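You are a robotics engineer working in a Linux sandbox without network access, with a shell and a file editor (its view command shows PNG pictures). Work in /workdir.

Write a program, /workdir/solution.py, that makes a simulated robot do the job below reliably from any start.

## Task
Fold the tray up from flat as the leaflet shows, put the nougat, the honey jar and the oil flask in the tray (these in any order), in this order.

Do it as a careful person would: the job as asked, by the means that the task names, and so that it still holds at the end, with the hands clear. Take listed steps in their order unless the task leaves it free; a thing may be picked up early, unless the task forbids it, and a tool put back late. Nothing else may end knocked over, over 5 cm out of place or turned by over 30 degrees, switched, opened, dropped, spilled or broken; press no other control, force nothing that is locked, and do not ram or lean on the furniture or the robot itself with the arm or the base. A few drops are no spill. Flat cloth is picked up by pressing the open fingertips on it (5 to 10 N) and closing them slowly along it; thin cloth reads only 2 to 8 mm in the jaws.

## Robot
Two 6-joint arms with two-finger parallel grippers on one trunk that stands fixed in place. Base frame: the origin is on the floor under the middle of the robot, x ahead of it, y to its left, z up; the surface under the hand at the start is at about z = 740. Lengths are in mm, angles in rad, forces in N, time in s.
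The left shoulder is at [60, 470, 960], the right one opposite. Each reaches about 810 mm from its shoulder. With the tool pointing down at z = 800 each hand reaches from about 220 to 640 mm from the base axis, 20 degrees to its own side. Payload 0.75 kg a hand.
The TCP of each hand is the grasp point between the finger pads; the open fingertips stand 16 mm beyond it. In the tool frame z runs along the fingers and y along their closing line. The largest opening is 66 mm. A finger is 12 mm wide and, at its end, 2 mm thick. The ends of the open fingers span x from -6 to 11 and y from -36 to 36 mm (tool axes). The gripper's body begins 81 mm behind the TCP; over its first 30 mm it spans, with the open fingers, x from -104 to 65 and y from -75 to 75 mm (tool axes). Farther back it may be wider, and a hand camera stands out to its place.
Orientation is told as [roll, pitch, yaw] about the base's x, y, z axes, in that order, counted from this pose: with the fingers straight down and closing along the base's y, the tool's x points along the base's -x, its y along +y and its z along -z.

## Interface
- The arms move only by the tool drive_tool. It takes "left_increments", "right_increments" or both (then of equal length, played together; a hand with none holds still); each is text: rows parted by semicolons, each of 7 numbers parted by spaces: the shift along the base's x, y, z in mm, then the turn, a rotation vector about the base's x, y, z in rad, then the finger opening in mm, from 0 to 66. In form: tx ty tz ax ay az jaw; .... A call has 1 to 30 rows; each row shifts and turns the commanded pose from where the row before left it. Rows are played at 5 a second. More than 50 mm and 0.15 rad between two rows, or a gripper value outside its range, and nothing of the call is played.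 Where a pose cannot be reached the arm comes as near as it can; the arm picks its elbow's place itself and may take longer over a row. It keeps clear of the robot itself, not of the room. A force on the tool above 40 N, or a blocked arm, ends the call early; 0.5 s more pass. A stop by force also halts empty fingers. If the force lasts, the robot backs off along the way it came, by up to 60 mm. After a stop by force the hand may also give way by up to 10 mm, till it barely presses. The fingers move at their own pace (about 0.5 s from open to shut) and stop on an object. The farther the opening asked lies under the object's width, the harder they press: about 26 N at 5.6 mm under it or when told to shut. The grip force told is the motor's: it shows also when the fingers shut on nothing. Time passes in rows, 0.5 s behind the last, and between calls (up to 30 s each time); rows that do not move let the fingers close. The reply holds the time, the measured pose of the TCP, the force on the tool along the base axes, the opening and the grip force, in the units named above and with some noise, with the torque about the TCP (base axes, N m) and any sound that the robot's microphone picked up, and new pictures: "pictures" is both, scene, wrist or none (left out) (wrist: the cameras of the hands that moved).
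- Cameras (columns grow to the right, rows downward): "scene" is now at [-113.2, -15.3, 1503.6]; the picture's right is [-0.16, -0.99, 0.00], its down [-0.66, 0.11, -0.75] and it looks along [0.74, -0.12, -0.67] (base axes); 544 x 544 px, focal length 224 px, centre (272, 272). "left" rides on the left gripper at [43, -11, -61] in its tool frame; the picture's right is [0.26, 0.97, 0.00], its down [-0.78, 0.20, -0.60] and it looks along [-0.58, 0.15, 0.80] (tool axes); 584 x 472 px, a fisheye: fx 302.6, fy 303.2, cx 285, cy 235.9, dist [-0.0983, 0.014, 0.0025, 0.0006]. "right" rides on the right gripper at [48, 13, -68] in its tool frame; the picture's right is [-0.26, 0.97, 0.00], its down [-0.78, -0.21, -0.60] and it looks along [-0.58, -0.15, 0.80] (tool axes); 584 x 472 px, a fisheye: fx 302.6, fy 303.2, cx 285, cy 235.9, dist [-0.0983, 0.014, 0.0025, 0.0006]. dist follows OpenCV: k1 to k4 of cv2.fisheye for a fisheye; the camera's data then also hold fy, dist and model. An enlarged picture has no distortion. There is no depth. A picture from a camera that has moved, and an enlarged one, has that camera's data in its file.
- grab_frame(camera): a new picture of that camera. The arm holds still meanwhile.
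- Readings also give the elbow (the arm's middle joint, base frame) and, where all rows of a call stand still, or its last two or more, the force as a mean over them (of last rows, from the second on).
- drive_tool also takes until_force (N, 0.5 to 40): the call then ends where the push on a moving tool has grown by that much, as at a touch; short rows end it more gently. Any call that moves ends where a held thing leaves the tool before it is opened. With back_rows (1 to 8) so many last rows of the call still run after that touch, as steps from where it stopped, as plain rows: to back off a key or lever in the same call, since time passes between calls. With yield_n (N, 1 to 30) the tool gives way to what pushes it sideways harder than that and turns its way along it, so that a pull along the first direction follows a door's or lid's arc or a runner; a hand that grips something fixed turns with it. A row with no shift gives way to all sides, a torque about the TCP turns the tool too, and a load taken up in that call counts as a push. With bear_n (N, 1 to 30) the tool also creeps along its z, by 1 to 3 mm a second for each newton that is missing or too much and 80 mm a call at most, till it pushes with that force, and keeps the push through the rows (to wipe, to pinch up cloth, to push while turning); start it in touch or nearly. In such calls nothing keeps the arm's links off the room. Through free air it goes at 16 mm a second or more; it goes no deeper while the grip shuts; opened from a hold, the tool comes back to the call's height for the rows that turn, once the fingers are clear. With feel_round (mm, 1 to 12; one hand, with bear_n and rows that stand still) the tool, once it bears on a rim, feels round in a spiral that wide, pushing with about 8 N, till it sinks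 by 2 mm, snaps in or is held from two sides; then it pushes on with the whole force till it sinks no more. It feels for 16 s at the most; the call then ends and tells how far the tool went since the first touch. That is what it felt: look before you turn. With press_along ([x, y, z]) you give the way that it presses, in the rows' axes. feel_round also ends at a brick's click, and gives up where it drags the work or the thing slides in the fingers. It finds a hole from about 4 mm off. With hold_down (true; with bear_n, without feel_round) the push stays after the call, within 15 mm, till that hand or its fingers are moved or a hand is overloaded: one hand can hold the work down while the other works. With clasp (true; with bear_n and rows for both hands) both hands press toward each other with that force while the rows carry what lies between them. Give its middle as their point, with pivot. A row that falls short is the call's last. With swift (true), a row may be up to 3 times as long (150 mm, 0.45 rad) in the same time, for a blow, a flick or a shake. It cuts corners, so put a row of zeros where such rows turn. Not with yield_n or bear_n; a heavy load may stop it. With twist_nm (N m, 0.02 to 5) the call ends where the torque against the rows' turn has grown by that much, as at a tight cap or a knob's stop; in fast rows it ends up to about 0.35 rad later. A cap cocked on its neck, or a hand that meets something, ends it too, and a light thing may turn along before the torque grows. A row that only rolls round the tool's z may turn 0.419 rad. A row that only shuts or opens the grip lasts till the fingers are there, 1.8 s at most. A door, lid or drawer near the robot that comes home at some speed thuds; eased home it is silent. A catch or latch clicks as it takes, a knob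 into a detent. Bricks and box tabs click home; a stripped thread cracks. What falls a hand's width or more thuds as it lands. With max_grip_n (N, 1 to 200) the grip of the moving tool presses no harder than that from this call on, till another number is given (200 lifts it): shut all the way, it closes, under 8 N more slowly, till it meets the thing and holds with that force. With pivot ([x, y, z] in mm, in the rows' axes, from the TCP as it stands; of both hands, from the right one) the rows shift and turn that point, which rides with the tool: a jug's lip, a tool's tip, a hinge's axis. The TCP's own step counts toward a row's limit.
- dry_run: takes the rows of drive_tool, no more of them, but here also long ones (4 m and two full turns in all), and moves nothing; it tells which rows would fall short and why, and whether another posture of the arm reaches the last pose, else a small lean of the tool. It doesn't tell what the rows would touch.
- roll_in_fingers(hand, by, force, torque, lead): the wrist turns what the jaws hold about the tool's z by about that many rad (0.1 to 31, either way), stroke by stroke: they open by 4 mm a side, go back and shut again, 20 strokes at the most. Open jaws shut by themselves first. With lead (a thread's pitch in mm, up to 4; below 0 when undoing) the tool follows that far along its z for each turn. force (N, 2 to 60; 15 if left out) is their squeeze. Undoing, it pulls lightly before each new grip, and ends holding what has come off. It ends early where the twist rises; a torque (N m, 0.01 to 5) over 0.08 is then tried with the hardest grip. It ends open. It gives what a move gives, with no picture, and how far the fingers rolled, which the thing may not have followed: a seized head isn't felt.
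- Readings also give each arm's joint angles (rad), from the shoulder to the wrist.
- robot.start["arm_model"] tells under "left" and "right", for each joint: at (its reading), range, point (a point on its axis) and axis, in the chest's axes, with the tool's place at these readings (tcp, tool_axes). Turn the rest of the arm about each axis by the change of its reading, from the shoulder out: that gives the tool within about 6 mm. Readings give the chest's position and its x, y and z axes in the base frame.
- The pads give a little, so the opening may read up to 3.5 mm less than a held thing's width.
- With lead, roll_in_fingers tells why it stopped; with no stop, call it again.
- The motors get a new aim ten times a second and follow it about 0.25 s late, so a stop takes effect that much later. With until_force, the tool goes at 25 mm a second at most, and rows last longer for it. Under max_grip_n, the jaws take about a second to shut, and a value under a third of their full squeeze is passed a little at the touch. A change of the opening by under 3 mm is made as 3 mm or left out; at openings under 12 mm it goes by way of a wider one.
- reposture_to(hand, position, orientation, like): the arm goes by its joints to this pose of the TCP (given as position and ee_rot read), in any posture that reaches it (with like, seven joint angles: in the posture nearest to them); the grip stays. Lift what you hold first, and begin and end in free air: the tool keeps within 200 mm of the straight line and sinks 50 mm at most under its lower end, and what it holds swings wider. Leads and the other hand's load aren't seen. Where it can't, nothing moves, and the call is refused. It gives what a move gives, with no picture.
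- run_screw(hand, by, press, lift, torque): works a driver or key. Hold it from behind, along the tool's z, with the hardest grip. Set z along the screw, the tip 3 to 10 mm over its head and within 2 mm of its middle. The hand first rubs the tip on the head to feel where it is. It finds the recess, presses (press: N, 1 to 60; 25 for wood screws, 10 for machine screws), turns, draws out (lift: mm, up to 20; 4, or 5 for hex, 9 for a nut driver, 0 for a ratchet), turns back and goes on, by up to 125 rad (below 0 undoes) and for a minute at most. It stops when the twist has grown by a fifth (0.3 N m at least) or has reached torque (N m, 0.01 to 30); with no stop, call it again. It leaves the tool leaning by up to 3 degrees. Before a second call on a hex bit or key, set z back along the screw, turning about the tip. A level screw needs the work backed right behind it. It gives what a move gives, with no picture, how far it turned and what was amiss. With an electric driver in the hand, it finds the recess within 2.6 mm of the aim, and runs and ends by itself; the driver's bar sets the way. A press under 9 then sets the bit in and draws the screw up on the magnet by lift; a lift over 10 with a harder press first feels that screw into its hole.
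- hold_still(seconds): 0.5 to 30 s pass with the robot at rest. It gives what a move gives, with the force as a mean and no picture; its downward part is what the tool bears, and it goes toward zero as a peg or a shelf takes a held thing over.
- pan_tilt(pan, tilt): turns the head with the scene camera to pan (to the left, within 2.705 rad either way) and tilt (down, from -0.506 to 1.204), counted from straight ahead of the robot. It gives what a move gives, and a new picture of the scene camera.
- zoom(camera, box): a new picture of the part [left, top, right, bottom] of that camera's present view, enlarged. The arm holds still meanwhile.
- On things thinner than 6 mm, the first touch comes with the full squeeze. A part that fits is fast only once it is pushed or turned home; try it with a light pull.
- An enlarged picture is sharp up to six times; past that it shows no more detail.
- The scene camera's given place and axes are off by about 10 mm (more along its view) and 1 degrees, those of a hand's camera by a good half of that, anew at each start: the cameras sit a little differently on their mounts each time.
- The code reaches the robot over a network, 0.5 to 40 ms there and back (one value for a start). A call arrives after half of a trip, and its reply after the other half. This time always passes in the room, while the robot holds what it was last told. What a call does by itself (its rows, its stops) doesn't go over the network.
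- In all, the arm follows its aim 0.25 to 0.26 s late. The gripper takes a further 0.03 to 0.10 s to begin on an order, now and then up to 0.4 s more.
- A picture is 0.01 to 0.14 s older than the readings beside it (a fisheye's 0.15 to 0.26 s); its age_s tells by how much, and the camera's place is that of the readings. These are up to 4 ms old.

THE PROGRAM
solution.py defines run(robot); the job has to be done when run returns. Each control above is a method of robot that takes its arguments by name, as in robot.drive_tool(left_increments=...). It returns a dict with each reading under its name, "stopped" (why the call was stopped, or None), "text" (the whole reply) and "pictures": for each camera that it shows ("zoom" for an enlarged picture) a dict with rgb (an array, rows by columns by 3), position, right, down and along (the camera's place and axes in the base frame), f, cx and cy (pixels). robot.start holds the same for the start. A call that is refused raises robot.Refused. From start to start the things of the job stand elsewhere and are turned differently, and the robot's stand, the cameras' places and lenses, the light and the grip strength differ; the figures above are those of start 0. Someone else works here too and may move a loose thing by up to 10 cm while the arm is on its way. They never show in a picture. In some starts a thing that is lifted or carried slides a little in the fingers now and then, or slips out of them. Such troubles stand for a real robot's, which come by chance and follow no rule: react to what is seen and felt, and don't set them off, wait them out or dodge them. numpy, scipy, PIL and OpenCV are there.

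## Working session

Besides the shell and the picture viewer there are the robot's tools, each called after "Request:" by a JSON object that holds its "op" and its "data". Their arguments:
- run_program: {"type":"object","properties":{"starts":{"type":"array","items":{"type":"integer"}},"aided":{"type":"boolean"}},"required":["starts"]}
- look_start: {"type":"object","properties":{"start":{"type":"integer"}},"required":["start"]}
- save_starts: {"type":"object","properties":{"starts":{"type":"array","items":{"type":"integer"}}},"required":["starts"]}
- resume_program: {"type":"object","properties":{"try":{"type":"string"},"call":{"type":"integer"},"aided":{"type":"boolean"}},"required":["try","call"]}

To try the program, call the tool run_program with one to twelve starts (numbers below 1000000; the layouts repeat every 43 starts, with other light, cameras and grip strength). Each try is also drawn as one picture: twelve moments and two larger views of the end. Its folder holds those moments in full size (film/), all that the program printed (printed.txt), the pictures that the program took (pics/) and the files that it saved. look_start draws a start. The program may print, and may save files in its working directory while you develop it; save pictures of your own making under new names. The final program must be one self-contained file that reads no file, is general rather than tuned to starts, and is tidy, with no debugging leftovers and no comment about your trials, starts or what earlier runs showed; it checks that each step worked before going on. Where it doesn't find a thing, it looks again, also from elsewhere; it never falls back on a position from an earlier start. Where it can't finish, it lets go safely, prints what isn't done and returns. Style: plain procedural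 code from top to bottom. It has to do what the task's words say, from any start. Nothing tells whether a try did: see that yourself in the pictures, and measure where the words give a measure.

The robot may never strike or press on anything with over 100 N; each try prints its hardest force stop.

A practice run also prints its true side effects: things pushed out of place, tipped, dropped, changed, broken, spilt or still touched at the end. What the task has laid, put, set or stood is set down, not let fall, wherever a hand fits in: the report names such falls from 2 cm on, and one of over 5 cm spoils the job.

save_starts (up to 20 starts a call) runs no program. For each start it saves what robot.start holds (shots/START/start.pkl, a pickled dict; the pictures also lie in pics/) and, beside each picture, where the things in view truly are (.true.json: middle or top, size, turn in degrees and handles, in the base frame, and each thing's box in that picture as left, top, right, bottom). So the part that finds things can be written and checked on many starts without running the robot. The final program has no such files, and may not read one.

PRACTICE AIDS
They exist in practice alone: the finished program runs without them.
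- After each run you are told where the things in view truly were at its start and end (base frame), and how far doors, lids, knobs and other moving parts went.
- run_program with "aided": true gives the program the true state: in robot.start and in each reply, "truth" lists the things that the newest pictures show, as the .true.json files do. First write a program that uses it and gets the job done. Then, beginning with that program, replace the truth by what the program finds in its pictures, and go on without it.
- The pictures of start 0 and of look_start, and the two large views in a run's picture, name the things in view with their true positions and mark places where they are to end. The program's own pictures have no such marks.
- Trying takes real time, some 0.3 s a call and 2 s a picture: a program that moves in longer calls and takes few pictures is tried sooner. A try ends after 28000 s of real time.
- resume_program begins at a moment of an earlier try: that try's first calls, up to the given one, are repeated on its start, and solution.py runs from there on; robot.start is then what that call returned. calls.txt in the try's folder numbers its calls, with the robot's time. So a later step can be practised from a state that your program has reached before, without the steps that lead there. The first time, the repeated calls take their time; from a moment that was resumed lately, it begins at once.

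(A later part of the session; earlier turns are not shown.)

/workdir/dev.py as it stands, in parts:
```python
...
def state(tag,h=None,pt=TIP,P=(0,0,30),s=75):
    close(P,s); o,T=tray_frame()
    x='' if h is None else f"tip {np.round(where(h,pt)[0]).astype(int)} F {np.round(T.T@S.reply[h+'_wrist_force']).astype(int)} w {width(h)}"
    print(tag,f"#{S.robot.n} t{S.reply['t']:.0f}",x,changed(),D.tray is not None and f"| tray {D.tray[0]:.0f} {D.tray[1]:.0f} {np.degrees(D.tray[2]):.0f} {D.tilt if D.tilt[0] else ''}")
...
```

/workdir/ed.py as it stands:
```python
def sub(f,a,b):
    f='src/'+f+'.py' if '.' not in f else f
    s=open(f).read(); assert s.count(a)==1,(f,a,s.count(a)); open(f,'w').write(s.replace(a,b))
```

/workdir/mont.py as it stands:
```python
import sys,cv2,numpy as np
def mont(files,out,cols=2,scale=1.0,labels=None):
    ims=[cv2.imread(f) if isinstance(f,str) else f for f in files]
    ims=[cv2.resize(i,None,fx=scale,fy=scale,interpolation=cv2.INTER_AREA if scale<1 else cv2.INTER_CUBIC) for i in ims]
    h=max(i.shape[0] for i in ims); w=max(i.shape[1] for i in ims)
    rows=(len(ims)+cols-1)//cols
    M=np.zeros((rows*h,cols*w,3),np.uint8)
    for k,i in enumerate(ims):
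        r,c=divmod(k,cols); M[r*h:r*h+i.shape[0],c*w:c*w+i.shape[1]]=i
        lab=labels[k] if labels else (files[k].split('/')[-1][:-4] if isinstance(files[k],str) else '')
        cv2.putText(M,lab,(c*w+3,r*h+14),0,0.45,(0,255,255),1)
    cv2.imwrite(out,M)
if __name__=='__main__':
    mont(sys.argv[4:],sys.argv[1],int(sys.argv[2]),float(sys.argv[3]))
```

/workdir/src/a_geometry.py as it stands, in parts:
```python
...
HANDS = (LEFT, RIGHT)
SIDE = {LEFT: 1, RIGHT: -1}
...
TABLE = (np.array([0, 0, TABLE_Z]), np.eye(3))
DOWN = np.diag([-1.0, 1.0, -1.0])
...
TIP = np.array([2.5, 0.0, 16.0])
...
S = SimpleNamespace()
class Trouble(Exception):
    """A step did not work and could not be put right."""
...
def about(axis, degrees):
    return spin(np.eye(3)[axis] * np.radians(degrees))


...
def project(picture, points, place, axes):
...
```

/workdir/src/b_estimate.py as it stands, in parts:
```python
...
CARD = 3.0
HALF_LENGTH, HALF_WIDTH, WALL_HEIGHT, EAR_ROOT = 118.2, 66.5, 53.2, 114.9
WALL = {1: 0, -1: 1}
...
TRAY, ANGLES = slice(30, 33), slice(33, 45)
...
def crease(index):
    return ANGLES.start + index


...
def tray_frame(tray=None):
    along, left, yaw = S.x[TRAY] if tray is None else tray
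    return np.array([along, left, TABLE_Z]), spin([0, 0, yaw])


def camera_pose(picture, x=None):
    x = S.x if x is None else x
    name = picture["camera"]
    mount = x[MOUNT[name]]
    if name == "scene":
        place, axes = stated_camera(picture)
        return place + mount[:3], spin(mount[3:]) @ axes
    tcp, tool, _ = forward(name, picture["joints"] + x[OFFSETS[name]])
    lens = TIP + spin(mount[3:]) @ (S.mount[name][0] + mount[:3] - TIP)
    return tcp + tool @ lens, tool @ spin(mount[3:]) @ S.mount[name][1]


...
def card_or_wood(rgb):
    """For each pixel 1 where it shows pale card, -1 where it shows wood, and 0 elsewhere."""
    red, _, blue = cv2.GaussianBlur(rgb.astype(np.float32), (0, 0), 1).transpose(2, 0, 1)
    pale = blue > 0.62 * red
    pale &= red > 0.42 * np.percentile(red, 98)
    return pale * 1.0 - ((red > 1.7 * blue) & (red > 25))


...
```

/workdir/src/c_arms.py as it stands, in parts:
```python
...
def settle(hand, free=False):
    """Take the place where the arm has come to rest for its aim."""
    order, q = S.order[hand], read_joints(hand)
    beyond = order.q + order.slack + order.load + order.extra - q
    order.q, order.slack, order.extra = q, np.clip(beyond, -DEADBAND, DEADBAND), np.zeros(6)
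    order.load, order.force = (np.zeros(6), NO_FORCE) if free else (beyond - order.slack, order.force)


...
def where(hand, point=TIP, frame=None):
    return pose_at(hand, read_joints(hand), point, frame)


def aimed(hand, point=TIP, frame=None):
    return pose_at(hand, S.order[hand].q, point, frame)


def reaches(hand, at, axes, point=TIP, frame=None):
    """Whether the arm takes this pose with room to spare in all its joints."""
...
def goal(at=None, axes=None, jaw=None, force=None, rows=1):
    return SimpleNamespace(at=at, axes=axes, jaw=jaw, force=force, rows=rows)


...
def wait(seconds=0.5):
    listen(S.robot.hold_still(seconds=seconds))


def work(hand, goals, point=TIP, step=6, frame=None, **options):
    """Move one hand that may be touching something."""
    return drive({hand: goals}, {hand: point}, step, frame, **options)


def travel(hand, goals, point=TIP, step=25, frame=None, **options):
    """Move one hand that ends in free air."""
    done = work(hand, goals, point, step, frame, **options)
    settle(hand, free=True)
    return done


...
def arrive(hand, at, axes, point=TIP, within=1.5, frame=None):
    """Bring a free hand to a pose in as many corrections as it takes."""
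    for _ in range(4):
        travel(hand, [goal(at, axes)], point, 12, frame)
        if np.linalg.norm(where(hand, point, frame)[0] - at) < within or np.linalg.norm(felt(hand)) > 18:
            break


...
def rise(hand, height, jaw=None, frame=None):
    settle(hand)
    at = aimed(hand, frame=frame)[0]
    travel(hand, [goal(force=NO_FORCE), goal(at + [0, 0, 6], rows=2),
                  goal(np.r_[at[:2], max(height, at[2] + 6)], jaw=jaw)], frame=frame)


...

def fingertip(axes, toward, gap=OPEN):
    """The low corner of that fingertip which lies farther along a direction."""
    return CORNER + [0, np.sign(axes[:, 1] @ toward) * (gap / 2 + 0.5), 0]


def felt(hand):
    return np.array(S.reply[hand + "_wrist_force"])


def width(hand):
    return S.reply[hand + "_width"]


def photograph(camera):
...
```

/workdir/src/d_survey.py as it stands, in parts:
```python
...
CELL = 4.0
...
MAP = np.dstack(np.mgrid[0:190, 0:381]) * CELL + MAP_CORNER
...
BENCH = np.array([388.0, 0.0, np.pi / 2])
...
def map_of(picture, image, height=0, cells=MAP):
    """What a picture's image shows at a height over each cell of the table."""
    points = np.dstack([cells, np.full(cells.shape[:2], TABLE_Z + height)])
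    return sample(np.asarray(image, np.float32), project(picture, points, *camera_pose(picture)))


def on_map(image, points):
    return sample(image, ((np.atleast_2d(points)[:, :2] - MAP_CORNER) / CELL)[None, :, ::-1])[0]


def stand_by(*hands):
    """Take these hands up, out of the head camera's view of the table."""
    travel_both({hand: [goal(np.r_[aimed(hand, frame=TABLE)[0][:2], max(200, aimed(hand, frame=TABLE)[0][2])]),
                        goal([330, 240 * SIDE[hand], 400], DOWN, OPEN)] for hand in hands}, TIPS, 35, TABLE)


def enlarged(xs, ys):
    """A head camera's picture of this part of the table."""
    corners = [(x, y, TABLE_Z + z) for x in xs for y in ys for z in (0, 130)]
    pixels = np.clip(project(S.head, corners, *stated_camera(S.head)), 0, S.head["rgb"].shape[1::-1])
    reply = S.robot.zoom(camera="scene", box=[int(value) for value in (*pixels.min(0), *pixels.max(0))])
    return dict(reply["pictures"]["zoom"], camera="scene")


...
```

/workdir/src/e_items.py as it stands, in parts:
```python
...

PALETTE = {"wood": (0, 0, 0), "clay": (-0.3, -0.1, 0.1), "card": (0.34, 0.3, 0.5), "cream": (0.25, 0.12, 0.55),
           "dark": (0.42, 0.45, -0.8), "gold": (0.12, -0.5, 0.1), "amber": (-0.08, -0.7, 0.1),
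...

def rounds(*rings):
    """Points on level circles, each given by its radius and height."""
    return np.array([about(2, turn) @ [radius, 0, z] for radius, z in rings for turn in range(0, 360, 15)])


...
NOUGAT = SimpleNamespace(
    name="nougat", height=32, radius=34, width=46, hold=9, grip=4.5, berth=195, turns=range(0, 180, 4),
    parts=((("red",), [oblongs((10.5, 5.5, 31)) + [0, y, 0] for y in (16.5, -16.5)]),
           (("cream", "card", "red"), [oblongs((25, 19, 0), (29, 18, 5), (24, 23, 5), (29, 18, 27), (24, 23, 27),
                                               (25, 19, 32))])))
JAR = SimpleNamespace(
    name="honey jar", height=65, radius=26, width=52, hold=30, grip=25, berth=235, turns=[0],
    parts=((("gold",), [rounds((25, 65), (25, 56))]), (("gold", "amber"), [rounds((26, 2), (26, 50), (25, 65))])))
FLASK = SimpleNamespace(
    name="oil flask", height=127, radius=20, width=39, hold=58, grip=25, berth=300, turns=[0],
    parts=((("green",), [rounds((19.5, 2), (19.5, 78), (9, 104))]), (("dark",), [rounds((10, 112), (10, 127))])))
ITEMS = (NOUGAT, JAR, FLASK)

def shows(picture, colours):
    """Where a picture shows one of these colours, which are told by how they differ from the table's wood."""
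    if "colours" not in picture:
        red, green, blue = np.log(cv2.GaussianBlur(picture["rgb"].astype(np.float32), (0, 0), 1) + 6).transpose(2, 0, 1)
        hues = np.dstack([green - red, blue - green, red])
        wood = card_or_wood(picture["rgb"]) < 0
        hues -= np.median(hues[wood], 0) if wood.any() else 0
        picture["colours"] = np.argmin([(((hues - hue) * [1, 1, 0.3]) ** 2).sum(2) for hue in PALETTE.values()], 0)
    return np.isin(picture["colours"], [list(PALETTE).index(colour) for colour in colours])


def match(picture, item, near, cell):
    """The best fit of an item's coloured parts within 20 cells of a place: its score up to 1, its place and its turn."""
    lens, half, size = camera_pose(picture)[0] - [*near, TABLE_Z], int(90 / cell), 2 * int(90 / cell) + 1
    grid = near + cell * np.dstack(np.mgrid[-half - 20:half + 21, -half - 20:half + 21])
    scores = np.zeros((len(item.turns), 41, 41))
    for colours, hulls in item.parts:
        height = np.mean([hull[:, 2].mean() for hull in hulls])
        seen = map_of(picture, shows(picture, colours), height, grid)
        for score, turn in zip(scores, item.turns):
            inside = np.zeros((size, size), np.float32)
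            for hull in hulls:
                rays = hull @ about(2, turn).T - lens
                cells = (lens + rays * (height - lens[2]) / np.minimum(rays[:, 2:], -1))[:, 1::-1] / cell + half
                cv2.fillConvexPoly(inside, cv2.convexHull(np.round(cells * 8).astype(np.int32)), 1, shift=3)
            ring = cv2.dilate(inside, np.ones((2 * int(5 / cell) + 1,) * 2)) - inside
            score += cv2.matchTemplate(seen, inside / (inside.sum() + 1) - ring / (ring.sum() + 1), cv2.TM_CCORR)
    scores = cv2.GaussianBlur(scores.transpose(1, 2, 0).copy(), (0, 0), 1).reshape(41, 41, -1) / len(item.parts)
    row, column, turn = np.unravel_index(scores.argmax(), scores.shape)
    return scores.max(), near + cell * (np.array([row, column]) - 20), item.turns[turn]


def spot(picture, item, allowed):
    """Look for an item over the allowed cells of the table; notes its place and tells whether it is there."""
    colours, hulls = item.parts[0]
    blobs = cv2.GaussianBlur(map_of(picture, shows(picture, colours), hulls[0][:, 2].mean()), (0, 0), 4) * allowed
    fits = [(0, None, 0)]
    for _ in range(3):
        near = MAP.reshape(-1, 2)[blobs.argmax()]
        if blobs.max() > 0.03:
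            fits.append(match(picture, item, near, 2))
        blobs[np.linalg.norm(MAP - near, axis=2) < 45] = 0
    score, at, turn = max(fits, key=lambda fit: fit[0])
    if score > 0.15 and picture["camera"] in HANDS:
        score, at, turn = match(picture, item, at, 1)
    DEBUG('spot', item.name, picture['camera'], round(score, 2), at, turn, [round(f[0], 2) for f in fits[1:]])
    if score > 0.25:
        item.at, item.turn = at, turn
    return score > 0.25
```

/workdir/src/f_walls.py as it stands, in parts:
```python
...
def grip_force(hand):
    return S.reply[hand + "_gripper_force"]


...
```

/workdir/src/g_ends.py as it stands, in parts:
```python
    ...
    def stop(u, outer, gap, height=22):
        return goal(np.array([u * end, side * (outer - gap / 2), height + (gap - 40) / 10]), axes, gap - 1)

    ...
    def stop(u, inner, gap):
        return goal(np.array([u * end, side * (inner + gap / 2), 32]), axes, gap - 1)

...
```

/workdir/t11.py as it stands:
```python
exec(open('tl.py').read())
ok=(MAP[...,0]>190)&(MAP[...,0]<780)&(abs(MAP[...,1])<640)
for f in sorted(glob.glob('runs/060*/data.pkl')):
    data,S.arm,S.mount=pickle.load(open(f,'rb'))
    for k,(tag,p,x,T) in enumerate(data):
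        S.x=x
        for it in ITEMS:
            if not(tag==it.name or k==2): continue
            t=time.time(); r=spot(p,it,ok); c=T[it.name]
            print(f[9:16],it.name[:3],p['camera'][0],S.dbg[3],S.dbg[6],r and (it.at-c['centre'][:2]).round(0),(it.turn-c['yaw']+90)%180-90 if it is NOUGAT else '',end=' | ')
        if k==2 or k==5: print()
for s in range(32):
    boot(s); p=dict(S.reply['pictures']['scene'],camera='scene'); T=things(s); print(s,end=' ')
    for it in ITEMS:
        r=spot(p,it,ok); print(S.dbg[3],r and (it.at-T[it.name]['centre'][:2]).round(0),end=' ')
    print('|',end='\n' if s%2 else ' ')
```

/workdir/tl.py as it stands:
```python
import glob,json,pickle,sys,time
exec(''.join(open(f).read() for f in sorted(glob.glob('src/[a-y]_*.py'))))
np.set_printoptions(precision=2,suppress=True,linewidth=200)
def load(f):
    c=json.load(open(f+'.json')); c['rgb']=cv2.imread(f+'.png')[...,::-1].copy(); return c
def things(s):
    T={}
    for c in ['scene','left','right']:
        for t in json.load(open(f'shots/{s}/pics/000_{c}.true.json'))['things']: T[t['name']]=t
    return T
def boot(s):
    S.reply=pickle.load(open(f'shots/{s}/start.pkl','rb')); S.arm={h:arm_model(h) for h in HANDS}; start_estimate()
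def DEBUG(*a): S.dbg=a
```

```bash
cd /workdir && cat > t12.py <<'E'
exec(open('tl.py').read())
from mont import mont
COL=np.array([(30,60,100),(0,100,255),(230,230,230),(150,220,250),(0,0,0),(0,200,200),(0,150,230),(0,160,0),(80,0,200)],np.uint8)
ims=[]
for f in sorted(glob.glob('runs/060*/data.pkl')):
    data,S.arm,S.mount=pickle.load(open(f,'rb'))
    for k,(tag,p,x,T) in enumerate(data):
        if k==2: continue
        S.x=x; shows(p,['red']); lab=COL[p['colours']]
        c=np.log(cv2.GaussianBlur(p['rgb'].astype(np.float32),(0,0),1)+6); h=np.dstack([c[...,1]-c[...,0],c[...,2]-c[...,1],c[...,0]]); h-=np.median(h[card_or_wood(p['rgb'])<0],0)
        for n in ([tag] if tag!='scene' else ['oil flask'] if k==0 else ['nougat','honey jar']):
            c=project(p,T[n]['centre'],*camera_pose(p)); r=100 if tag!='scene' else 40
            u,v=c.astype(int)+200
            crop=lambda a:np.pad(a,((200,200),(200,200),(0,0)))[v-r:v+r,u-r:u+r]
            ims.append(cv2.resize(crop(lab),(130,130),interpolation=cv2.INTER_NEAREST))
            if n!='nougat':
                g=crop(h).reshape(-1,3); g=g[(g[:,1]<-0.2)&((g[:,0]>0.03)|(n[0]=='o'))]; print(n[0],p['camera'][0],np.percentile(g[:,0],[10,50,90]).round(2),np.median(g,0)[1:],end=' ')
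    print()
mont(ims,'tmp/m.png',12,1)
E
python3 t12.py
```

```text
o s [0.19 0.33 0.38] [-1.04 -0.27] h s [0.05 0.06 0.08] [-0.48  0.26] h l [0.03 0.05 0.07] [-0.57 -0.11] o r [0.07 0.23 0.28] [-0.52 -0.17] 
o s [0.15 0.35 0.38] [-0.44 -0.26] h s [0.06 0.07 0.1 ] [-0.45  0.3 ] h l [0.04 0.05 0.07] [-0.5   0.01] o r [0.11 0.3  0.36] [-0.75 -0.32] 
o s [0.24 0.36 0.38] [-0.44 -0.25] h s [0.06 0.07 0.09] [-0.47  0.31] h l [0.03 0.05 0.06] [-0.54 -0.04] o r [0.13 0.27 0.32] [-0.82 -0.26] 
o s [0.18 0.39 0.43] [-0.89 -0.28] h s [0.07 0.08 0.09] [-0.44  0.2 ] h l [0.05 0.06 0.07] [-0.53 -0.04] o r [0.13 0.38 0.41] [-0.94 -0.28] 
o s [0.2  0.34 0.4 ] [-0.91 -0.22] h s [0.05 0.06 0.07] [-0.47 -0.25] h l [0.04 0.06 0.07] [-0.49 -0.41] o r [0.11 0.26 0.34] [-0.75 -0.14] 
o s [0.18 0.35 0.38] [-0.57 -0.22] h s [0.04 0.06 0.07] [-0.46  0.24] h l [0.04 0.05 0.07] [-0.53 -0.04] o r [0.08 0.24 0.33] [-0.57 -0.21] 
```

View /workdir/tmp/m.png

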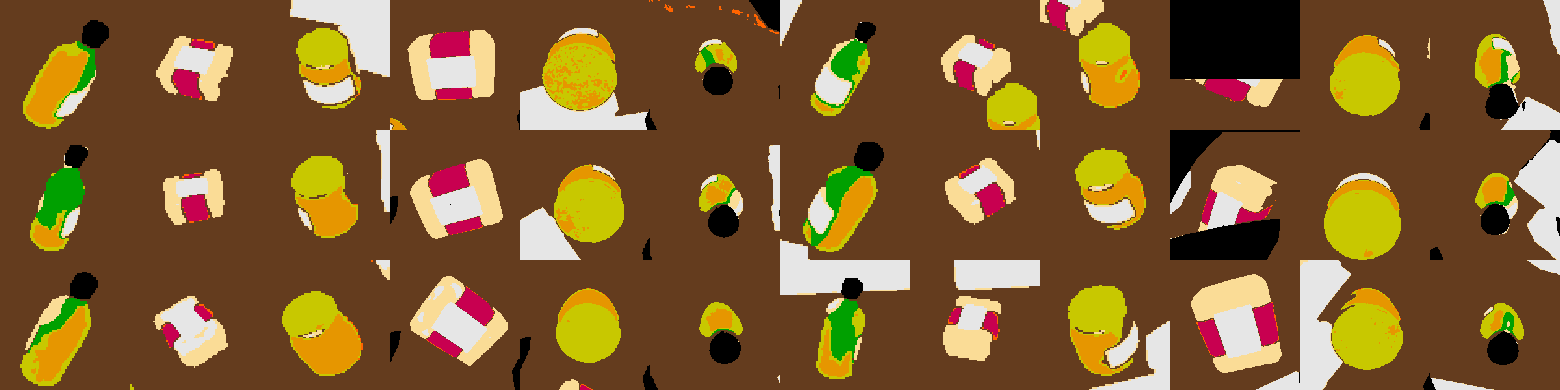

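```bash
cd /workdir && python3 - <<'E'
exec(open('/workdir/ed.py').read())
s=open('src/e_items.py').read()
a=s.index('PALETTE ='); b=s.index('def rounds')
s=s[:a]+'''# Each colour's ranges of log(green / red), log(blue / green) and log(red), all less those of the table's wood.
COLOURS = {"wood": ((-0.15, 0.14), (-0.25, 0.25), (-9, 9)), "light": ((0.1, 9), (-0.1, 9), (0.1, 9)),
           "dark": ((0.2, 9), (0.15, 9), (-9, -0.2)), "gold": ((0, 0.15), (-9, -0.27), (-9, 9)),
           "amber": ((-0.22, 0), (-9, -0.3), (-9, 9)), "green": ((0.16, 9), (-9, -0.05), (-9, 0.3)),
           "red": ((-9, -0.25), (0.1, 9), (-9, 9))}


'''+s[b:]
a=s.index('def shows'); b=s.index('def match')
s=s[:a]+'''def shows(picture, *colours):
    """Where a picture shows one of these colours."""
    if "hues" not in picture:
        red, green, blue = np.log(cv2.GaussianBlur(picture["rgb"].astype(np.float32), (0, 0), 1) + 6).transpose(2, 0, 1)
        hues, wood = np.dstack([green - red, blue - green, red]), card_or_wood(picture["rgb"]) < 0
        picture["hues"] = hues - (np.median(hues[wood], 0) if wood.any() else 0)
    return np.any([cv2.inRange(picture["hues"], *zip(*COLOURS[colour])) for colour in colours], 0)


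'''+s[b:]
s=s.replace('shows(picture, colours)','shows(picture, *colours)').replace('("cream", "card", "red")','("light", "red")')
s=s.replace('''[rounds((10, 112), (10, 127))])))''','''[rounds((10, 112), (10, 127))])))''')
open('src/e_items.py','w').write(s)
E
python3 t11.py | sed 's/np.float64//g' | sed 's/start//g' | head -12
```

```text
11 nou s 0.43 [(0.43), (0.43)] [-1.  1.] 0.0 | 11 hon s 0.53 [(0.53), (0.04), (0.53)] [-2.  0.]  | 11 oil s 0.58 [(0.57), (0.58), (0.55)] [-6.  1.]  | 
11 nou l 0.75 [(0.62), (0.66)] [-2. -1.] 0.0 | 11 hon l 0.83 [(0.78), (0.67), (0.61)] [-4. -2.]  | 11 oil r 0.6 [(0.54)] [-4. -1.]  | 
16 nou s 0.33 [(0.33)] [0. 6.] 8.0 | 16 hon s 0.68 [(0.68), (0.65), (0.68)] [ 0. -2.]  | 16 oil s 0.39 [(0.39), (0.08), (0.18)] [-3.  2.]  | 
16 nou l 0.34 [(0.3)] [7. 1.] -2.0 | 16 hon l 0.84 [(0.79), (0.69), (0.65)] [3. 0.]  | 16 oil r 0.67 [(0.6), (0.48), (0.4)] [1. 1.]  | 
17 nou s 0.35 [(0.35)] [-3.  4.] 2.0 | 17 hon s 0.66 [(0.66), (0.63), (0.6)] [1. 2.]  | 17 oil s 0.55 [(0.54), (0.55), (0.51)] [0. 6.]  | 
17 nou l 0.76 [(0.64), (0.67)] [1. 1.] 2.0 | 17 hon l 0.85 [(0.79), (0.73), (0.59)] [2. 2.]  | 17 oil r 0.61 [(0.54)] [3. 4.]  | 
3/ nou s 0.42 [(0.42)] [ 7. -3.] 4.0 | 3/ hon s 0.53 [(0.52), (0.53), (0.5)] [12.  0.]  | 3/ oil s 0.57 [(0.56), (0.57), (0.54)] [0. 2.]  | 
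3/ nou l 0.53 [(0.48), (0.43)] [ 7. -5.] 1.0 | 3/ hon l 0.86 [(0.79), (0.71), (0.62)] [10. -5.]  | 3/ oil r 0.69 [(0.59)] [3. 1.]  | 
4/ nou s 0.45 [(0.44), (0.45)] [-5.  5.] -1.0 | 4/ hon s 0.66 [(0.66), (0.65), (0.64)] [-7.  4.]  | 4/ oil s 0.58 [(0.56), (0.58), (0.54)] [-3.  5.]  | 
4/ nou l 0.79 [(0.68), (0.69)] [-4.  4.] -1.0 | 4/ hon l 0.85 [(0.79), (0.69), (0.55)] [-5.  3.]  | 4/ oil r 0.65 [(0.57)] [1. 4.]  | 
8/ nou s 0.39 [(0.39)] [-2.  3.] -8.0 | 8/ hon s 0.63 [(0.61), (0.63), (0.6)] [-4.  4.]  | 8/ oil s 0.62 [(0.62), (0.38), (0.6)] [-1.  6.]  | 
8/ nou l 0.8 [(0.68), (0.67)] [-1.  3.] 0.0 | 8/ hon l 0.84 [(0.79), (0.69), (0.64)] [-2.  2.]  | 8/ oil r 0.64 [(0.56)] [0. 6.]  | 
```

```bash
cd /workdir && python3 - <<'E'
exec(open('/workdir/ed.py').read())
s=open('src/e_items.py').read()
s=s.replace('''    if score > 0.25:
        item.at, item.turn = at, turn
    return score > 0.25
''','''    if score > 0.22:
        item.at, item.turn = at, turn
    return score > 0.22


def map_room(pictures):
    """For each cell, how far it lies from the table's edges and from the large things that stand on it."""
    bare = np.any([map_of(picture, shows(picture, "wood")) > 0.5 for picture in pictures], 0)
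    u, v = np.abs(in_tray(MAP)).transpose(2, 0, 1)
    bare = (bare | (u < 245) & (v < 135) | (MAP[..., 0] < 330)).astype(np.uint8)
    bare = cv2.morphologyEx(cv2.medianBlur(bare, 5), cv2.MORPH_CLOSE, cv2.getStructuringElement(cv2.MORPH_ELLIPSE, (23, 23)))
    return CELL * (cv2.distanceTransform(bare, cv2.DIST_L2, 5) - cv2.distanceTransform(1 - bare, cv2.DIST_L2, 5))


def survey():
    """Find the three things with the head camera; for those it misses, look again from the hands."""
    stand_by(*HANDS)
    pictures = [enlarged((230, 760), ys) for ys in ((-60, 640), (-640, 60))]
    S.room = map_room(pictures)
    table = (abs(MAP[..., 0] - 490) < 300) & (abs(MAP[..., 1]) < 640) & (S.room > -40)
    missing = [item for item in ITEMS if not any(spot(picture, item, table) for picture in pictures[::item.side])]
    for x, y in ((380, 300), (380, 80), (500, 300), (330, 450)):
        for hand in HANDS:
            if missing:
                travel(hand, [goal([x, y * SIDE[hand], 230], pointing(-30 * SIDE[hand], 15))], frame=TABLE)
                picture = photograph(hand)
                missing = [item for item in missing if not spot(picture, item, table)]
                stand_by(hand)
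    if missing:
        raise Trouble("the %s is not to be seen" % missing[0].name)
''')
s=s.replace('berth=195,','berth=195, side=1, slot=63,').replace('berth=235,','berth=235, side=1, slot=-9,').replace('berth=300,','berth=300, side=-1, slot=-72,')
open('src/e_items.py','w').write(s)
sub('b_estimate','''def camera_pose(''','''def in_tray(places, tray=None):
    """Places on the table as u and v."""
    origin, turn = tray_frame(tray)
    return (np.asarray(places)[..., :2] - origin[:2]) @ turn[:2, :2]


def camera_pose(''')
sub('c_arms','''def fingertip(''','''def pointing(yaw, lean):
    """Tool axes over the table whose fingers close level and slant from straight down toward a heading."""
    return about(2, yaw) @ about(1, -lean) @ DOWN


def fingertip(''')
E
cat > src/h_carry.py <<'E'


# ---------------------------------------------------------------- carrying the three things

GRIPPER = np.array([(x, y, -97) for x in np.linspace(-104, 60, 7) for y in np.linspace(-75, 75, 6)] + [(70, 0, -70)]
                   + [(x * (5 + back / 5), y * (36 + back * 0.46), -back)
                      for x in (1, -1) for y in (1, -1) for back in range(0, 81, 16)])
AIR = 185


def gap_to_others(item, points):
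    """How far the nearest of these points stays from the other two things."""
    return min(np.maximum(np.linalg.norm(points[:, :2] - other.at, axis=1) - other.radius,
                          points[:, 2] - other.height).min() for other in ITEMS if other is not item)


def crowding(item, at, axes):
    """A cost for how near the open gripper comes to anything else, with its fingertips at this pose."""
    points = at + GRIPPER @ axes.T
    gaps = [gap_to_others(item, points), (on_map(S.room, points) + 0.3 * points[:, 2]).min(),
            np.maximum(points[:, 0] - 185, points[:, 2] - 100).min()]
    if S.x[crease(WALL[1])] > 45:
        from_walls = abs((abs(in_tray(points)) - [114, HALF_WIDTH]).max(1))
        gaps.append(np.maximum(from_walls, points[:, 2] - 55).min())
    return np.maximum(0, 20 - np.array(gaps)).sum() / 4


def heading(hand, at):
    x, y = at[:2] - S.arm[hand].points[1][:2]
    return np.degrees(np.arctan2(y, x))


def grips(item, leans):
    """The ways to take an item, as hand, yaw and lean, the best first."""
    ways, at = [], np.r_[item.at, item.hold]
    yaws = [(yaw, 0) for yaw in range(-120, 121, 15)]
    if item is NOUGAT:
        yaws = [(item.turn + half + askew, abs(askew) / 5) for half in (-180, 0) for askew in (0, -10, 10, -20, 20)]
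    for hand in HANDS:
        for yaw, cost in yaws:
            ways += [(cost + lean / 10 + abs(yaw - heading(hand, at)) / 90 - SIDE[hand] * at[1] / 100
                      + crowding(item, at, pointing(yaw, lean)), hand, yaw, lean) for lean in leans if abs(yaw) < 150]
    return [way[1:] for way in sorted(ways)]


def parking_places(item, hand, lean):
    """Free places beside the bench, as cost, place and yaw."""
    for x in range(340, 601, 20):
        for y in (465, 490, 515):
            at = np.array([x, y * SIDE[hand], item.hold], float)
            if on_map(S.room, at)[0] > item.radius + 35:
                gap = gap_to_others(item, at[None] * [1, 1, 0]) - item.radius
                cost = np.linalg.norm(at[:2] - item.at) / 200 + abs(y - 490) / 50 + max(0, 90 - gap) / 10
                yield cost + crowding(item, at, pointing(0, lean)), at, 0


def tray_places(item, hand, lean):
    """Free places in the tray, as cost, place and yaw; the fingers close across the tray."""
    (origin, turn), yaw = tray_frame(), np.degrees(S.x[TRAY][2]) - 90 - 90 * SIDE[hand]
    for u in np.arange(-72, 73, 9):
        for v in (0, -12, 12):
            at = origin * [1, 1, 0] + turn @ [u, v, item.hold + CARD]
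            gap = gap_to_others(item, at[None] * [1, 1, 0]) - item.radius
            if abs(u) + item.radius < 100 and gap > 3:
                yield abs(u - item.slot) / 20 + abs(v) / 6 + max(0, 10 - gap) + crowding(item, at, pointing(yaw, lean)), at, yaw


def plan_move(item, places, leans):
    """The best way to take an item that lets the same hand set it down on one of these places."""
    def in_reach(hand, at, yaw, lean):
        return all(reaches(hand, np.r_[at[:2], z], pointing(yaw, lean), TIP, TABLE) for z in (item.hold, AIR))

    for hand, yaw, lean in grips(item, leans):
        if in_reach(hand, item.at, yaw, lean):
            for _, place, last_yaw in sorted(places(item, hand, lean), key=lambda way: way[0])[:25]:
                if in_reach(hand, place, last_yaw, lean):
                    return SimpleNamespace(hand=hand, yaw=yaw, lean=lean, place=place, last_yaw=last_yaw)
    return None


def swing(hand, at, yaw, lean, step):
    """Move a hand level to a place, turning it by way of straight ahead and never through its wrist's stop."""
    start, axes = aimed(hand, frame=TABLE)
    first = np.degrees(np.arctan2(-axes[0, 1], axes[1, 1]))
    middle = goal((start + at) / 2, pointing((first + yaw) / 2, lean))
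    return travel(hand, [middle, goal(at, pointing(yaw, lean))], TIP, step, TABLE)


def approach(item, places, leans):
    """Bring a hand over an item until its camera shows it right under the fingers; gives the plan for moving it."""
    hand = None
    for _ in range(6):
        plan, planned = plan_move(item, places, leans), item.at
        if hand:
            rise(hand, AIR, frame=TABLE)
            if not plan or plan.hand != hand:
                stand_by(hand)
        if not plan:
            return None
        hand, axes, turn = plan.hand, pointing(plan.yaw, plan.lean), item.turn
        swing(hand, np.r_[item.at, AIR], plan.yaw, plan.lean, 30)
        for _ in range(3):
            hover = np.r_[item.at, item.height + 22]
            arrive(hand, hover, axes, TIP, 3, TABLE)
            if not spot(photograph(hand), item, np.linalg.norm(MAP - item.at, axis=2) < 150):
                return None
            if np.linalg.norm(item.at - planned) > 25 or abs((item.turn - turn + 90) % 180 - 90) > 6:
                break
            if np.linalg.norm(item.at - hover[:2]) < 5:
                return plan
    return None


def holds(hand, item):
    return item.width - 8 < width(hand) < item.width + 14 and grip_force(hand) > 1


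def take(item, plan):
    hand, axes = plan.hand, pointing(plan.yaw, plan.lean)
    arrive(hand, np.r_[item.at, item.height + 8], axes, TIP, 1.5, TABLE)
    travel(hand, [goal(np.r_[item.at, item.hold])], TIP, 6, TABLE)
    if felt(hand)[2] > 10 or where(hand, frame=TABLE)[0][2] > item.hold + 12:
        return False
    arrive(hand, np.r_[item.at, item.hold], axes, TIP, 2, TABLE)
    work(hand, [goal(jaw=item.width + 9, rows=2), goal(jaw=0, rows=8)], max_grip_n=item.grip)
    for _ in range(8):
        before = width(hand)
        wait()
        if before - width(hand) < 0.4:
            break
    settle(hand, free=True)
    state('took g%.1f' % grip_force(hand), hand)
    return holds(hand, item)


def carry(item, plan):
    """Take a held item to its place, no higher than the way there asks, and stand it down; tells if it stayed held."""
    hand, axes = plan.hand, pointing(plan.last_yaw, plan.lean)
    start = where(hand, frame=TABLE)[0]
    track = np.linspace(start[:2], plan.place[:2], 30)
    tops = [other.height for other in ITEMS if other is not item
            and np.linalg.norm(track - other.at, axis=1).min() < other.radius + 85]
    if S.x[crease(WALL[1])] > 45 and (abs(in_tray(track)) < [200, 150]).all(1).any():
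        tops.append(WALL_HEIGHT + CARD)
    high = start[2] + 22 + max(tops + [CARD])
    place = plan.place + [0, 0, start[2] - item.hold - 1.5]
    S.carrying = True
    travel(hand, [goal(np.r_[start[:2], high])], TIP, 10, TABLE)
    if holds(hand, item):
        arrive(hand, np.r_[start[:2], high], pointing(plan.yaw, plan.lean), TIP, 6, TABLE)
        swing(hand, np.r_[place[:2], high], plan.last_yaw, plan.lean, 16)
    if holds(hand, item):
        arrive(hand, np.r_[place[:2], high], axes, TIP, 2, TABLE)
        travel(hand, [goal(place + [0, 0, 8])], TIP, 8, TABLE)
    held = holds(hand, item)
    if held:
        arrive(hand, place, axes, TIP, 2, TABLE)
        item.at = place[:2]
    S.carrying = False
    state('set %s' % held, hand)
    return held


def move_item(item, places, leans):
    """Move an item to one of these places; tells whether there was a way to try."""
    plan = approach(item, places, leans)
    DEBUG('plan', item.name, plan)
    if plan:
        if take(item, plan):
            carry(item, plan)
        travel(plan.hand, [goal(jaw=item.width + 16, rows=4)], max_grip_n=200)
        rise(plan.hand, AIR, frame=TABLE)
    return bool(plan)


def in_the_way(item):
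    """Whether an item stands where the blank is yet to slide, or where the hands work while they fold."""
    gaps = [(abs(in_tray(item.at, tray)) - [232, 120]).max() for tray in np.linspace(S.x[TRAY], BENCH, 8)]
    return min(gaps) < item.berth - 140 or (abs(in_tray(item.at, BENCH)) < [440, item.berth]).all()


def clear_bench():
    for _ in range(9):
        survey()
        crowd = [item for item in ITEMS if in_the_way(item)]
        if not crowd:
            return
        any(move_item(item, parking_places, (10, 20, 30, 40, 50)) for item in sorted(crowd, key=lambda i: -i.height))
    raise Trouble("the %s is in the way of folding" % crowd[0].name)


def is_packed(item):
    return (abs(in_tray(item.at)) < [98, 54]).all()


def fill_tray():
    for _ in range(12):
        survey()
        item = next((item for item in ITEMS if not is_packed(item)), None)
        if item is None:
            return
        move_item(item, tray_places, (15, 25)) or move_item(item, parking_places, (10, 20, 30, 40, 50))
    raise Trouble("the %s is not in the tray" % item.name)
E
cat > t13.py <<'E'
exec(open('tl.py').read())
from mont import mont
ims=[]
for s in range(32):
    boot(s); p=dict(S.reply['pictures']['scene'],camera='scene'); T=things(s); t=T['tray']
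    S.x[TRAY]=[*t['centre'][:2],np.radians(t['yaw']%180)]; S.room=np.full(MAP.shape[:2],200,np.float32)
    for it in ITEMS: it.at=np.array(T[it.name]['centre'][:2]); it.turn=T[it.name]['yaw']%180 if it is NOUGAT else 0
    print(s,end=' '); t0=time.time()
    for it in ITEMS[::-1]:
        if not in_the_way(it): print('-',end=' | '); continue
        q=plan_move(it,parking_places,(10,20,30,40,50))
        if not q: print(it.name,'NONE',it.at,it.turn,end=' | '); continue
        print(q.hand[0],round(q.yaw),q.lean,'c%.0f'%crowding(it,np.r_[it.at,it.hold],pointing(q.yaw,q.lean)),q.place[:2].astype(int),end=' | '); it.at=q.place[:2]; it.turn=(it.turn+q.last_yaw-q.yaw)%180
    S.x[TRAY]=BENCH; S.x[ANGLES]=90
    for it in ITEMS:
        q=plan_move(it,tray_places,(15,25))
        if not q:
            q=plan_move(it,parking_places,(10,20,30,40,50)); print('P',q and (q.hand[0],round(q.yaw-it.turn)%180,q.lean),it.at,end=' ')
            if not q: continue
            it.at=q.place[:2]; it.turn=(it.turn+q.last_yaw-q.yaw)%180; q=plan_move(it,tray_places,(15,25))
        print(q.hand[0],round(q.yaw),q.lean,in_tray(q.place).round().astype(int),end=' ; '); it.at=q.place[:2]
    print('%.0fs'%(time.time()-t0))
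E
python3 t13.py
```

```text
0 - | l -45 10 c0 [340 490] | l -86 10 c0 [500 490] | l 0 15 [63  0] ; l 0 15 [-9  0] ; r 0 15 [-72   0] ; 0s
1 r 15 10 c0 [ 520 -490] | l -45 10 c0 [380 490] | l 36 10 c0 [540 490] | l 0 15 [63  0] ; l 0 15 [-9  0] ; r 0 15 [-72   0] ; 0s
2 r 15 10 c0 [ 440 -490] | l -45 10 c0 [340 490] | l -123 10 c0 [500 490] | l 0 15 [63  0] ; l 0 15 [-9  0] ; r 0 15 [-72   0] ; 0s
3 r 30 10 c0 [ 340 -490] | l -30 10 c0 [400 490] | l -52 10 c0 [560 490] | l 0 15 [63  0] ; l 0 15 [-9  0] ; r 0 15 [-72   0] ; 0s
4 r 15 10 c0 [ 360 -490] | l -30 10 c0 [340 490] | l 37 10 c0 [500 490] | l 0 15 [63  0] ; l 0 15 [-9  0] ; r 0 15 [-72   0] ; 0s
5 r 30 10 c0 [ 340 -490] | l -30 10 c0 [400 490] | - | l -55 15 [63  0] ; l 0 15 [-9  0] ; r 0 15 [-72   0] ; 0s
6 r 30 10 c0 [ 420 -490] | - | l -21 10 c0 [600 515] | l 0 15 [63  0] ; l 0 15 [-9  0] ; r 0 15 [-72   0] ; 0s
7 r 15 10 c0 [ 540 -490] | l -15 10 c0 [340 490] | - | l -16 25 [63  0] ; l 0 15 [-9  0] ; r 0 15 [-72   0] ; 0s
8 r 30 10 c0 [ 500 -490] | l -75 10 c0 [340 490] | l -8 10 c0 [500 490] | l 0 15 [63  0] ; l 0 15 [-9  0] ; r 0 15 [-72   0] ; 0s
9 r 15 10 c0 [ 460 -490] | l -15 10 c0 [500 490] | l -46 10 c0 [340 490] | l 0 15 [63  0] ; l 0 15 [-9  0] ; r 0 15 [-72   0] ; 0s
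10 r 15 10 c0 [ 500 -490] | l -15 10 c0 [520 490] | l -36 10 c0 [340 490] | l 0 15 [63  0] ; l 0 15 [-9  0] ; r 0 15 [-72   0] ; 0s
11 r 30 10 c0 [ 340 -490] | l -45 10 c0 [400 490] | l -104 10 c0 [560 490] | l 0 15 [63  0] ; l 0 15 [-9  0] ; r 0 15 [-72   0] ; 0s
12 r 0 10 c0 [ 560 -490] | l 0 10 c0 [340 490] | l 11 10 c0 [500 490] | l 0 15 [63  0] ; l 0 15 [-9  0] ; r 0 15 [-72   0] ; 0s
13 r 15 10 c0 [ 420 -490] | l -45 10 c0 [360 490] | l 27 10 c0 [520 490] | l 0 15 [63  0] ; l 0 15 [-9  0] ; r 0 15 [-72   0] ; 0s
14 r 15 10 c0 [ 360 -490] | l -15 10 c0 [380 490] | - | l 36 25 [63  0] ; l 0 15 [-9  0] ; r 0 15 [-72   0] ; 0s
15 r 30 10 c0 [ 340 -490] | l -30 10 c0 [420 490] | l -5 10 c0 [580 490] | l 0 15 [63  0] ; l 0 15 [-9  0] ; r 0 15 [-72   0] ; 0s
16 r 30 10 c0 [ 560 -490] | l -15 10 c0 [360 490] | l 76 10 c0 [520 490] | l 0 15 [63  0] ; l 0 15 [-9  0] ; r 0 15 [-72   0] ; 0s
17 r 15 10 c0 [ 540 -490] | l -30 10 c0 [400 490] | l -78 10 c0 [560 490] | l 0 15 [63  0] ; l 0 15 [-9  0] ; r 0 15 [-72   0] ; 0s
18 r 15 10 c0 [ 560 -490] | l -45 10 c0 [340 490] | l -12 30 c0 [540 490] | l 0 15 [63  0] ; l 0 15 [-9  0] ; r 0 15 [-72   0] ; 0s
19 r 15 10 c0 [ 540 -490] | l -120 10 c0 [340 490] | l 43 10 c0 [500 490] | l 0 15 [63  0] ; l 0 15 [-9  0] ; r 0 15 [-72   0] ; 0s
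20 r 45 10 c0 [ 340 -490] | l -30 10 c0 [460 490] | - | l -36 15 [63  0] ; l 0 15 [-9  0] ; r 0 15 [-72   0] ; 0s
21 r 15 10 c0 [ 480 -490] | l -105 10 c0 [340 490] | l -116 10 c0 [500 490] | l 0 15 [63  0] ; l 0 15 [-9  0] ; r 0 15 [-72   0] ; 0s
22 r 15 10 c0 [ 600 -490] | l -45 10 c0 [380 490] | l -42 10 c0 [540 490] | l 0 15 [63  0] ; l 0 15 [-9  0] ; r 0 15 [-72   0] ; 0s
23 r 45 10 c0 [ 340 -490] | l -15 10 c0 [560 490] | - | l 16 15 [63  0] ; l 0 15 [-9  0] ; r 0 15 [-72   0] ; 0s
24 r 30 10 c0 [ 500 -490] | l -30 10 c0 [340 490] | l -46 10 c0 [520 490] | l 0 15 [63  0] ; l 0 15 [-9  0] ; r 0 15 [-72   0] ; 0s
25 r 30 10 c0 [ 380 -490] | l -30 10 c0 [380 490] | l 11 10 c0 [540 490] | l 0 15 [63  0] ; l 0 15 [-9  0] ; r 0 15 [-72   0] ; 0s
26 r 15 30 c0 [ 600 -490] | - | - | l 3 15 [63  0] ; l -15 15 [-9  0] ; r 0 15 [-72   0] ; 0s
27 - | l -30 10 c0 [500 490] | l -64 40 c0 [340 515] | l -20 15 [63  0] ; l 0 15 [-9  0] ; r 45 15 [-72   0] ; 1s
28 r 15 10 c0 [ 340 -490] | l -15 10 c0 [420 490] | l 10 10 c0 [580 490] | l 0 15 [63  0] ; l 0 15 [-9  0] ; r 0 15 [-72   0] ; 0s
29 r 105 10 c0 [ 340 -490] | l -15 10 c0 [500 490] | l 72 10 c0 [340 490] | l 0 15 [63  0] ; l 0 15 [-9  0] ; r 0 15 [-72   0] ; 0s
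30 r 0 10 c1 [ 340 -490] | l 0 10 c8 [340 490] | l -94 10 c0 [500 490] | l 0 15 [63  0] ; l 0 15 [-9  0] ; r 0 15 [-72   0] ; 0s
31 r 15 10 c0 [ 540 -490] | l -30 10 c0 [340 490] | l -119 10 c0 [500 490] | l 0 15 [63  0] ; l 0 15 [-9  0] ; r 0 15 [-72   0] ; 0s
```

```bash
cd /workdir && for r in 041_start14 043_start14; do sed -n '/^def run/,/^SAVED/p' runs/$r/solution.py | cut -c1-200 | grep -v SAVED; done; cut -c1-160 runs/043_start14/printed.txt | head -20; ls runs | tail -32 | tr '\n' ' '
```

```text
def run(robot):
    begin(robot)
    assume(TRAY,D.tray+[5,-5,.02],[15,15,.03])
    learn_mounts(); slide_blank(); state('slid'); calibrate(); print(S.x[TRAY]-D.tray); save('cal')
    for side in(1,-1):
        if not loosen_wall(side): return
        raise_wall(side); true_angles(); tray_may_have_moved()
    save('walls')
def run(robot):
    begin(robot)
    for side in(1,-1):
        if not loosen_wall(side): return
        raise_wall(side)
    save('walls')
    for hand in HANDS:
        stand_back(hand)
        hold_base(OTHER[hand],-10*SIDE[hand],20)
        for side in(1,-1): fold_ear(hand,side)
        rise(OTHER[hand],100)
    print(angles(S.x[ANGLES]))
    save('ears')
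rock 24 g11 10 w49.1 #103 t103 tip [-76  68   3] F [-1  3 25] w 49.7 N=34 | tray 388 1 92 
loose #108 t111  N=14 | tray 389 -1 92 
top #131 t140 tip [-31  42  35] F [-2  6  4] w 52.1 N=128 | tray 389 0 92 
back #135 t146 tip [-29  93  83] F [ 0  0 -4] w 51.6 N=75 | tray 389 0 92 
rock 24 g12 11 w48.9 #177 t191 tip [-75 -69   3] F [ 5 -6 25] w 49.4 N=75 F=35 | tray 390 0 92 
loose #182 t198  N=75 F=15 | tray 386 0 92 
top #208 t229 tip [-31 -40  35] F [ 0 -3  4] w 52.5 N=75 F=129 | tray 386 -1 91 
back #212 t235 tip [-30 -98  85] F [ 1 -2 -4] w 52.3 N=75 F=75 | tray 386 0 91 
CHECKPOINT walls 213
ear #229 t266 tip [87 56 56] F [-3 -3 -2] w 0.0 N=67 F=75 LN=145 | tray 387 2 91 
ear done #232 t269  N=66 F=75 LN=86 | tray 387 2 91 
ear #244 t288 tip [ 88 -56  56] F [-2 -1 -2] w 0.0 N=66 F=67 LN=86 LF=146 | tray 387 3 91 
ear done #247 t291  N=66 F=67 LN=86 LF=86 | tray 387 3 91 
ear #267 t323 tip [-91  56  56] F [ 3 -5 -3] w 0.0 N=66 F=67 LN=86 LF=86 RN=141 | tray 387 2 91 
ear done #270 t326  N=66 F=67 LN=86 LF=86 RN=82 | tray 387 2 91 
ear #284 t347 tip [-91 -55  55] F [ 3 -5 -2] w 0.0 N=66 F=68 LN=86 LF=86 RN=82 RF=145 | tray 387 2 91 
ear done #287 t350  N=66 F=68 LN=86 LF=86 RN=82 RF=86 | tray 387 2 91 
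N=72 F=75 LN=88 LF=88 RN=88 RF=88
CHECKPOINT ears 289
037_start14 038_start14 039_start14 040_start28 040_start6 041_start14 041_start28 041_start6 042_start14 043_start14 044_start14 045_start14 046_start14 047_start14 048_start14 049_start14 050_start14 051_start14 052_start14 053_start14 054_start14 055_start14 056_start14 057_start14 058_start14 059_start14 060_start11 060_start16 060_start17 060_start3 060_start4 060_start8 
```

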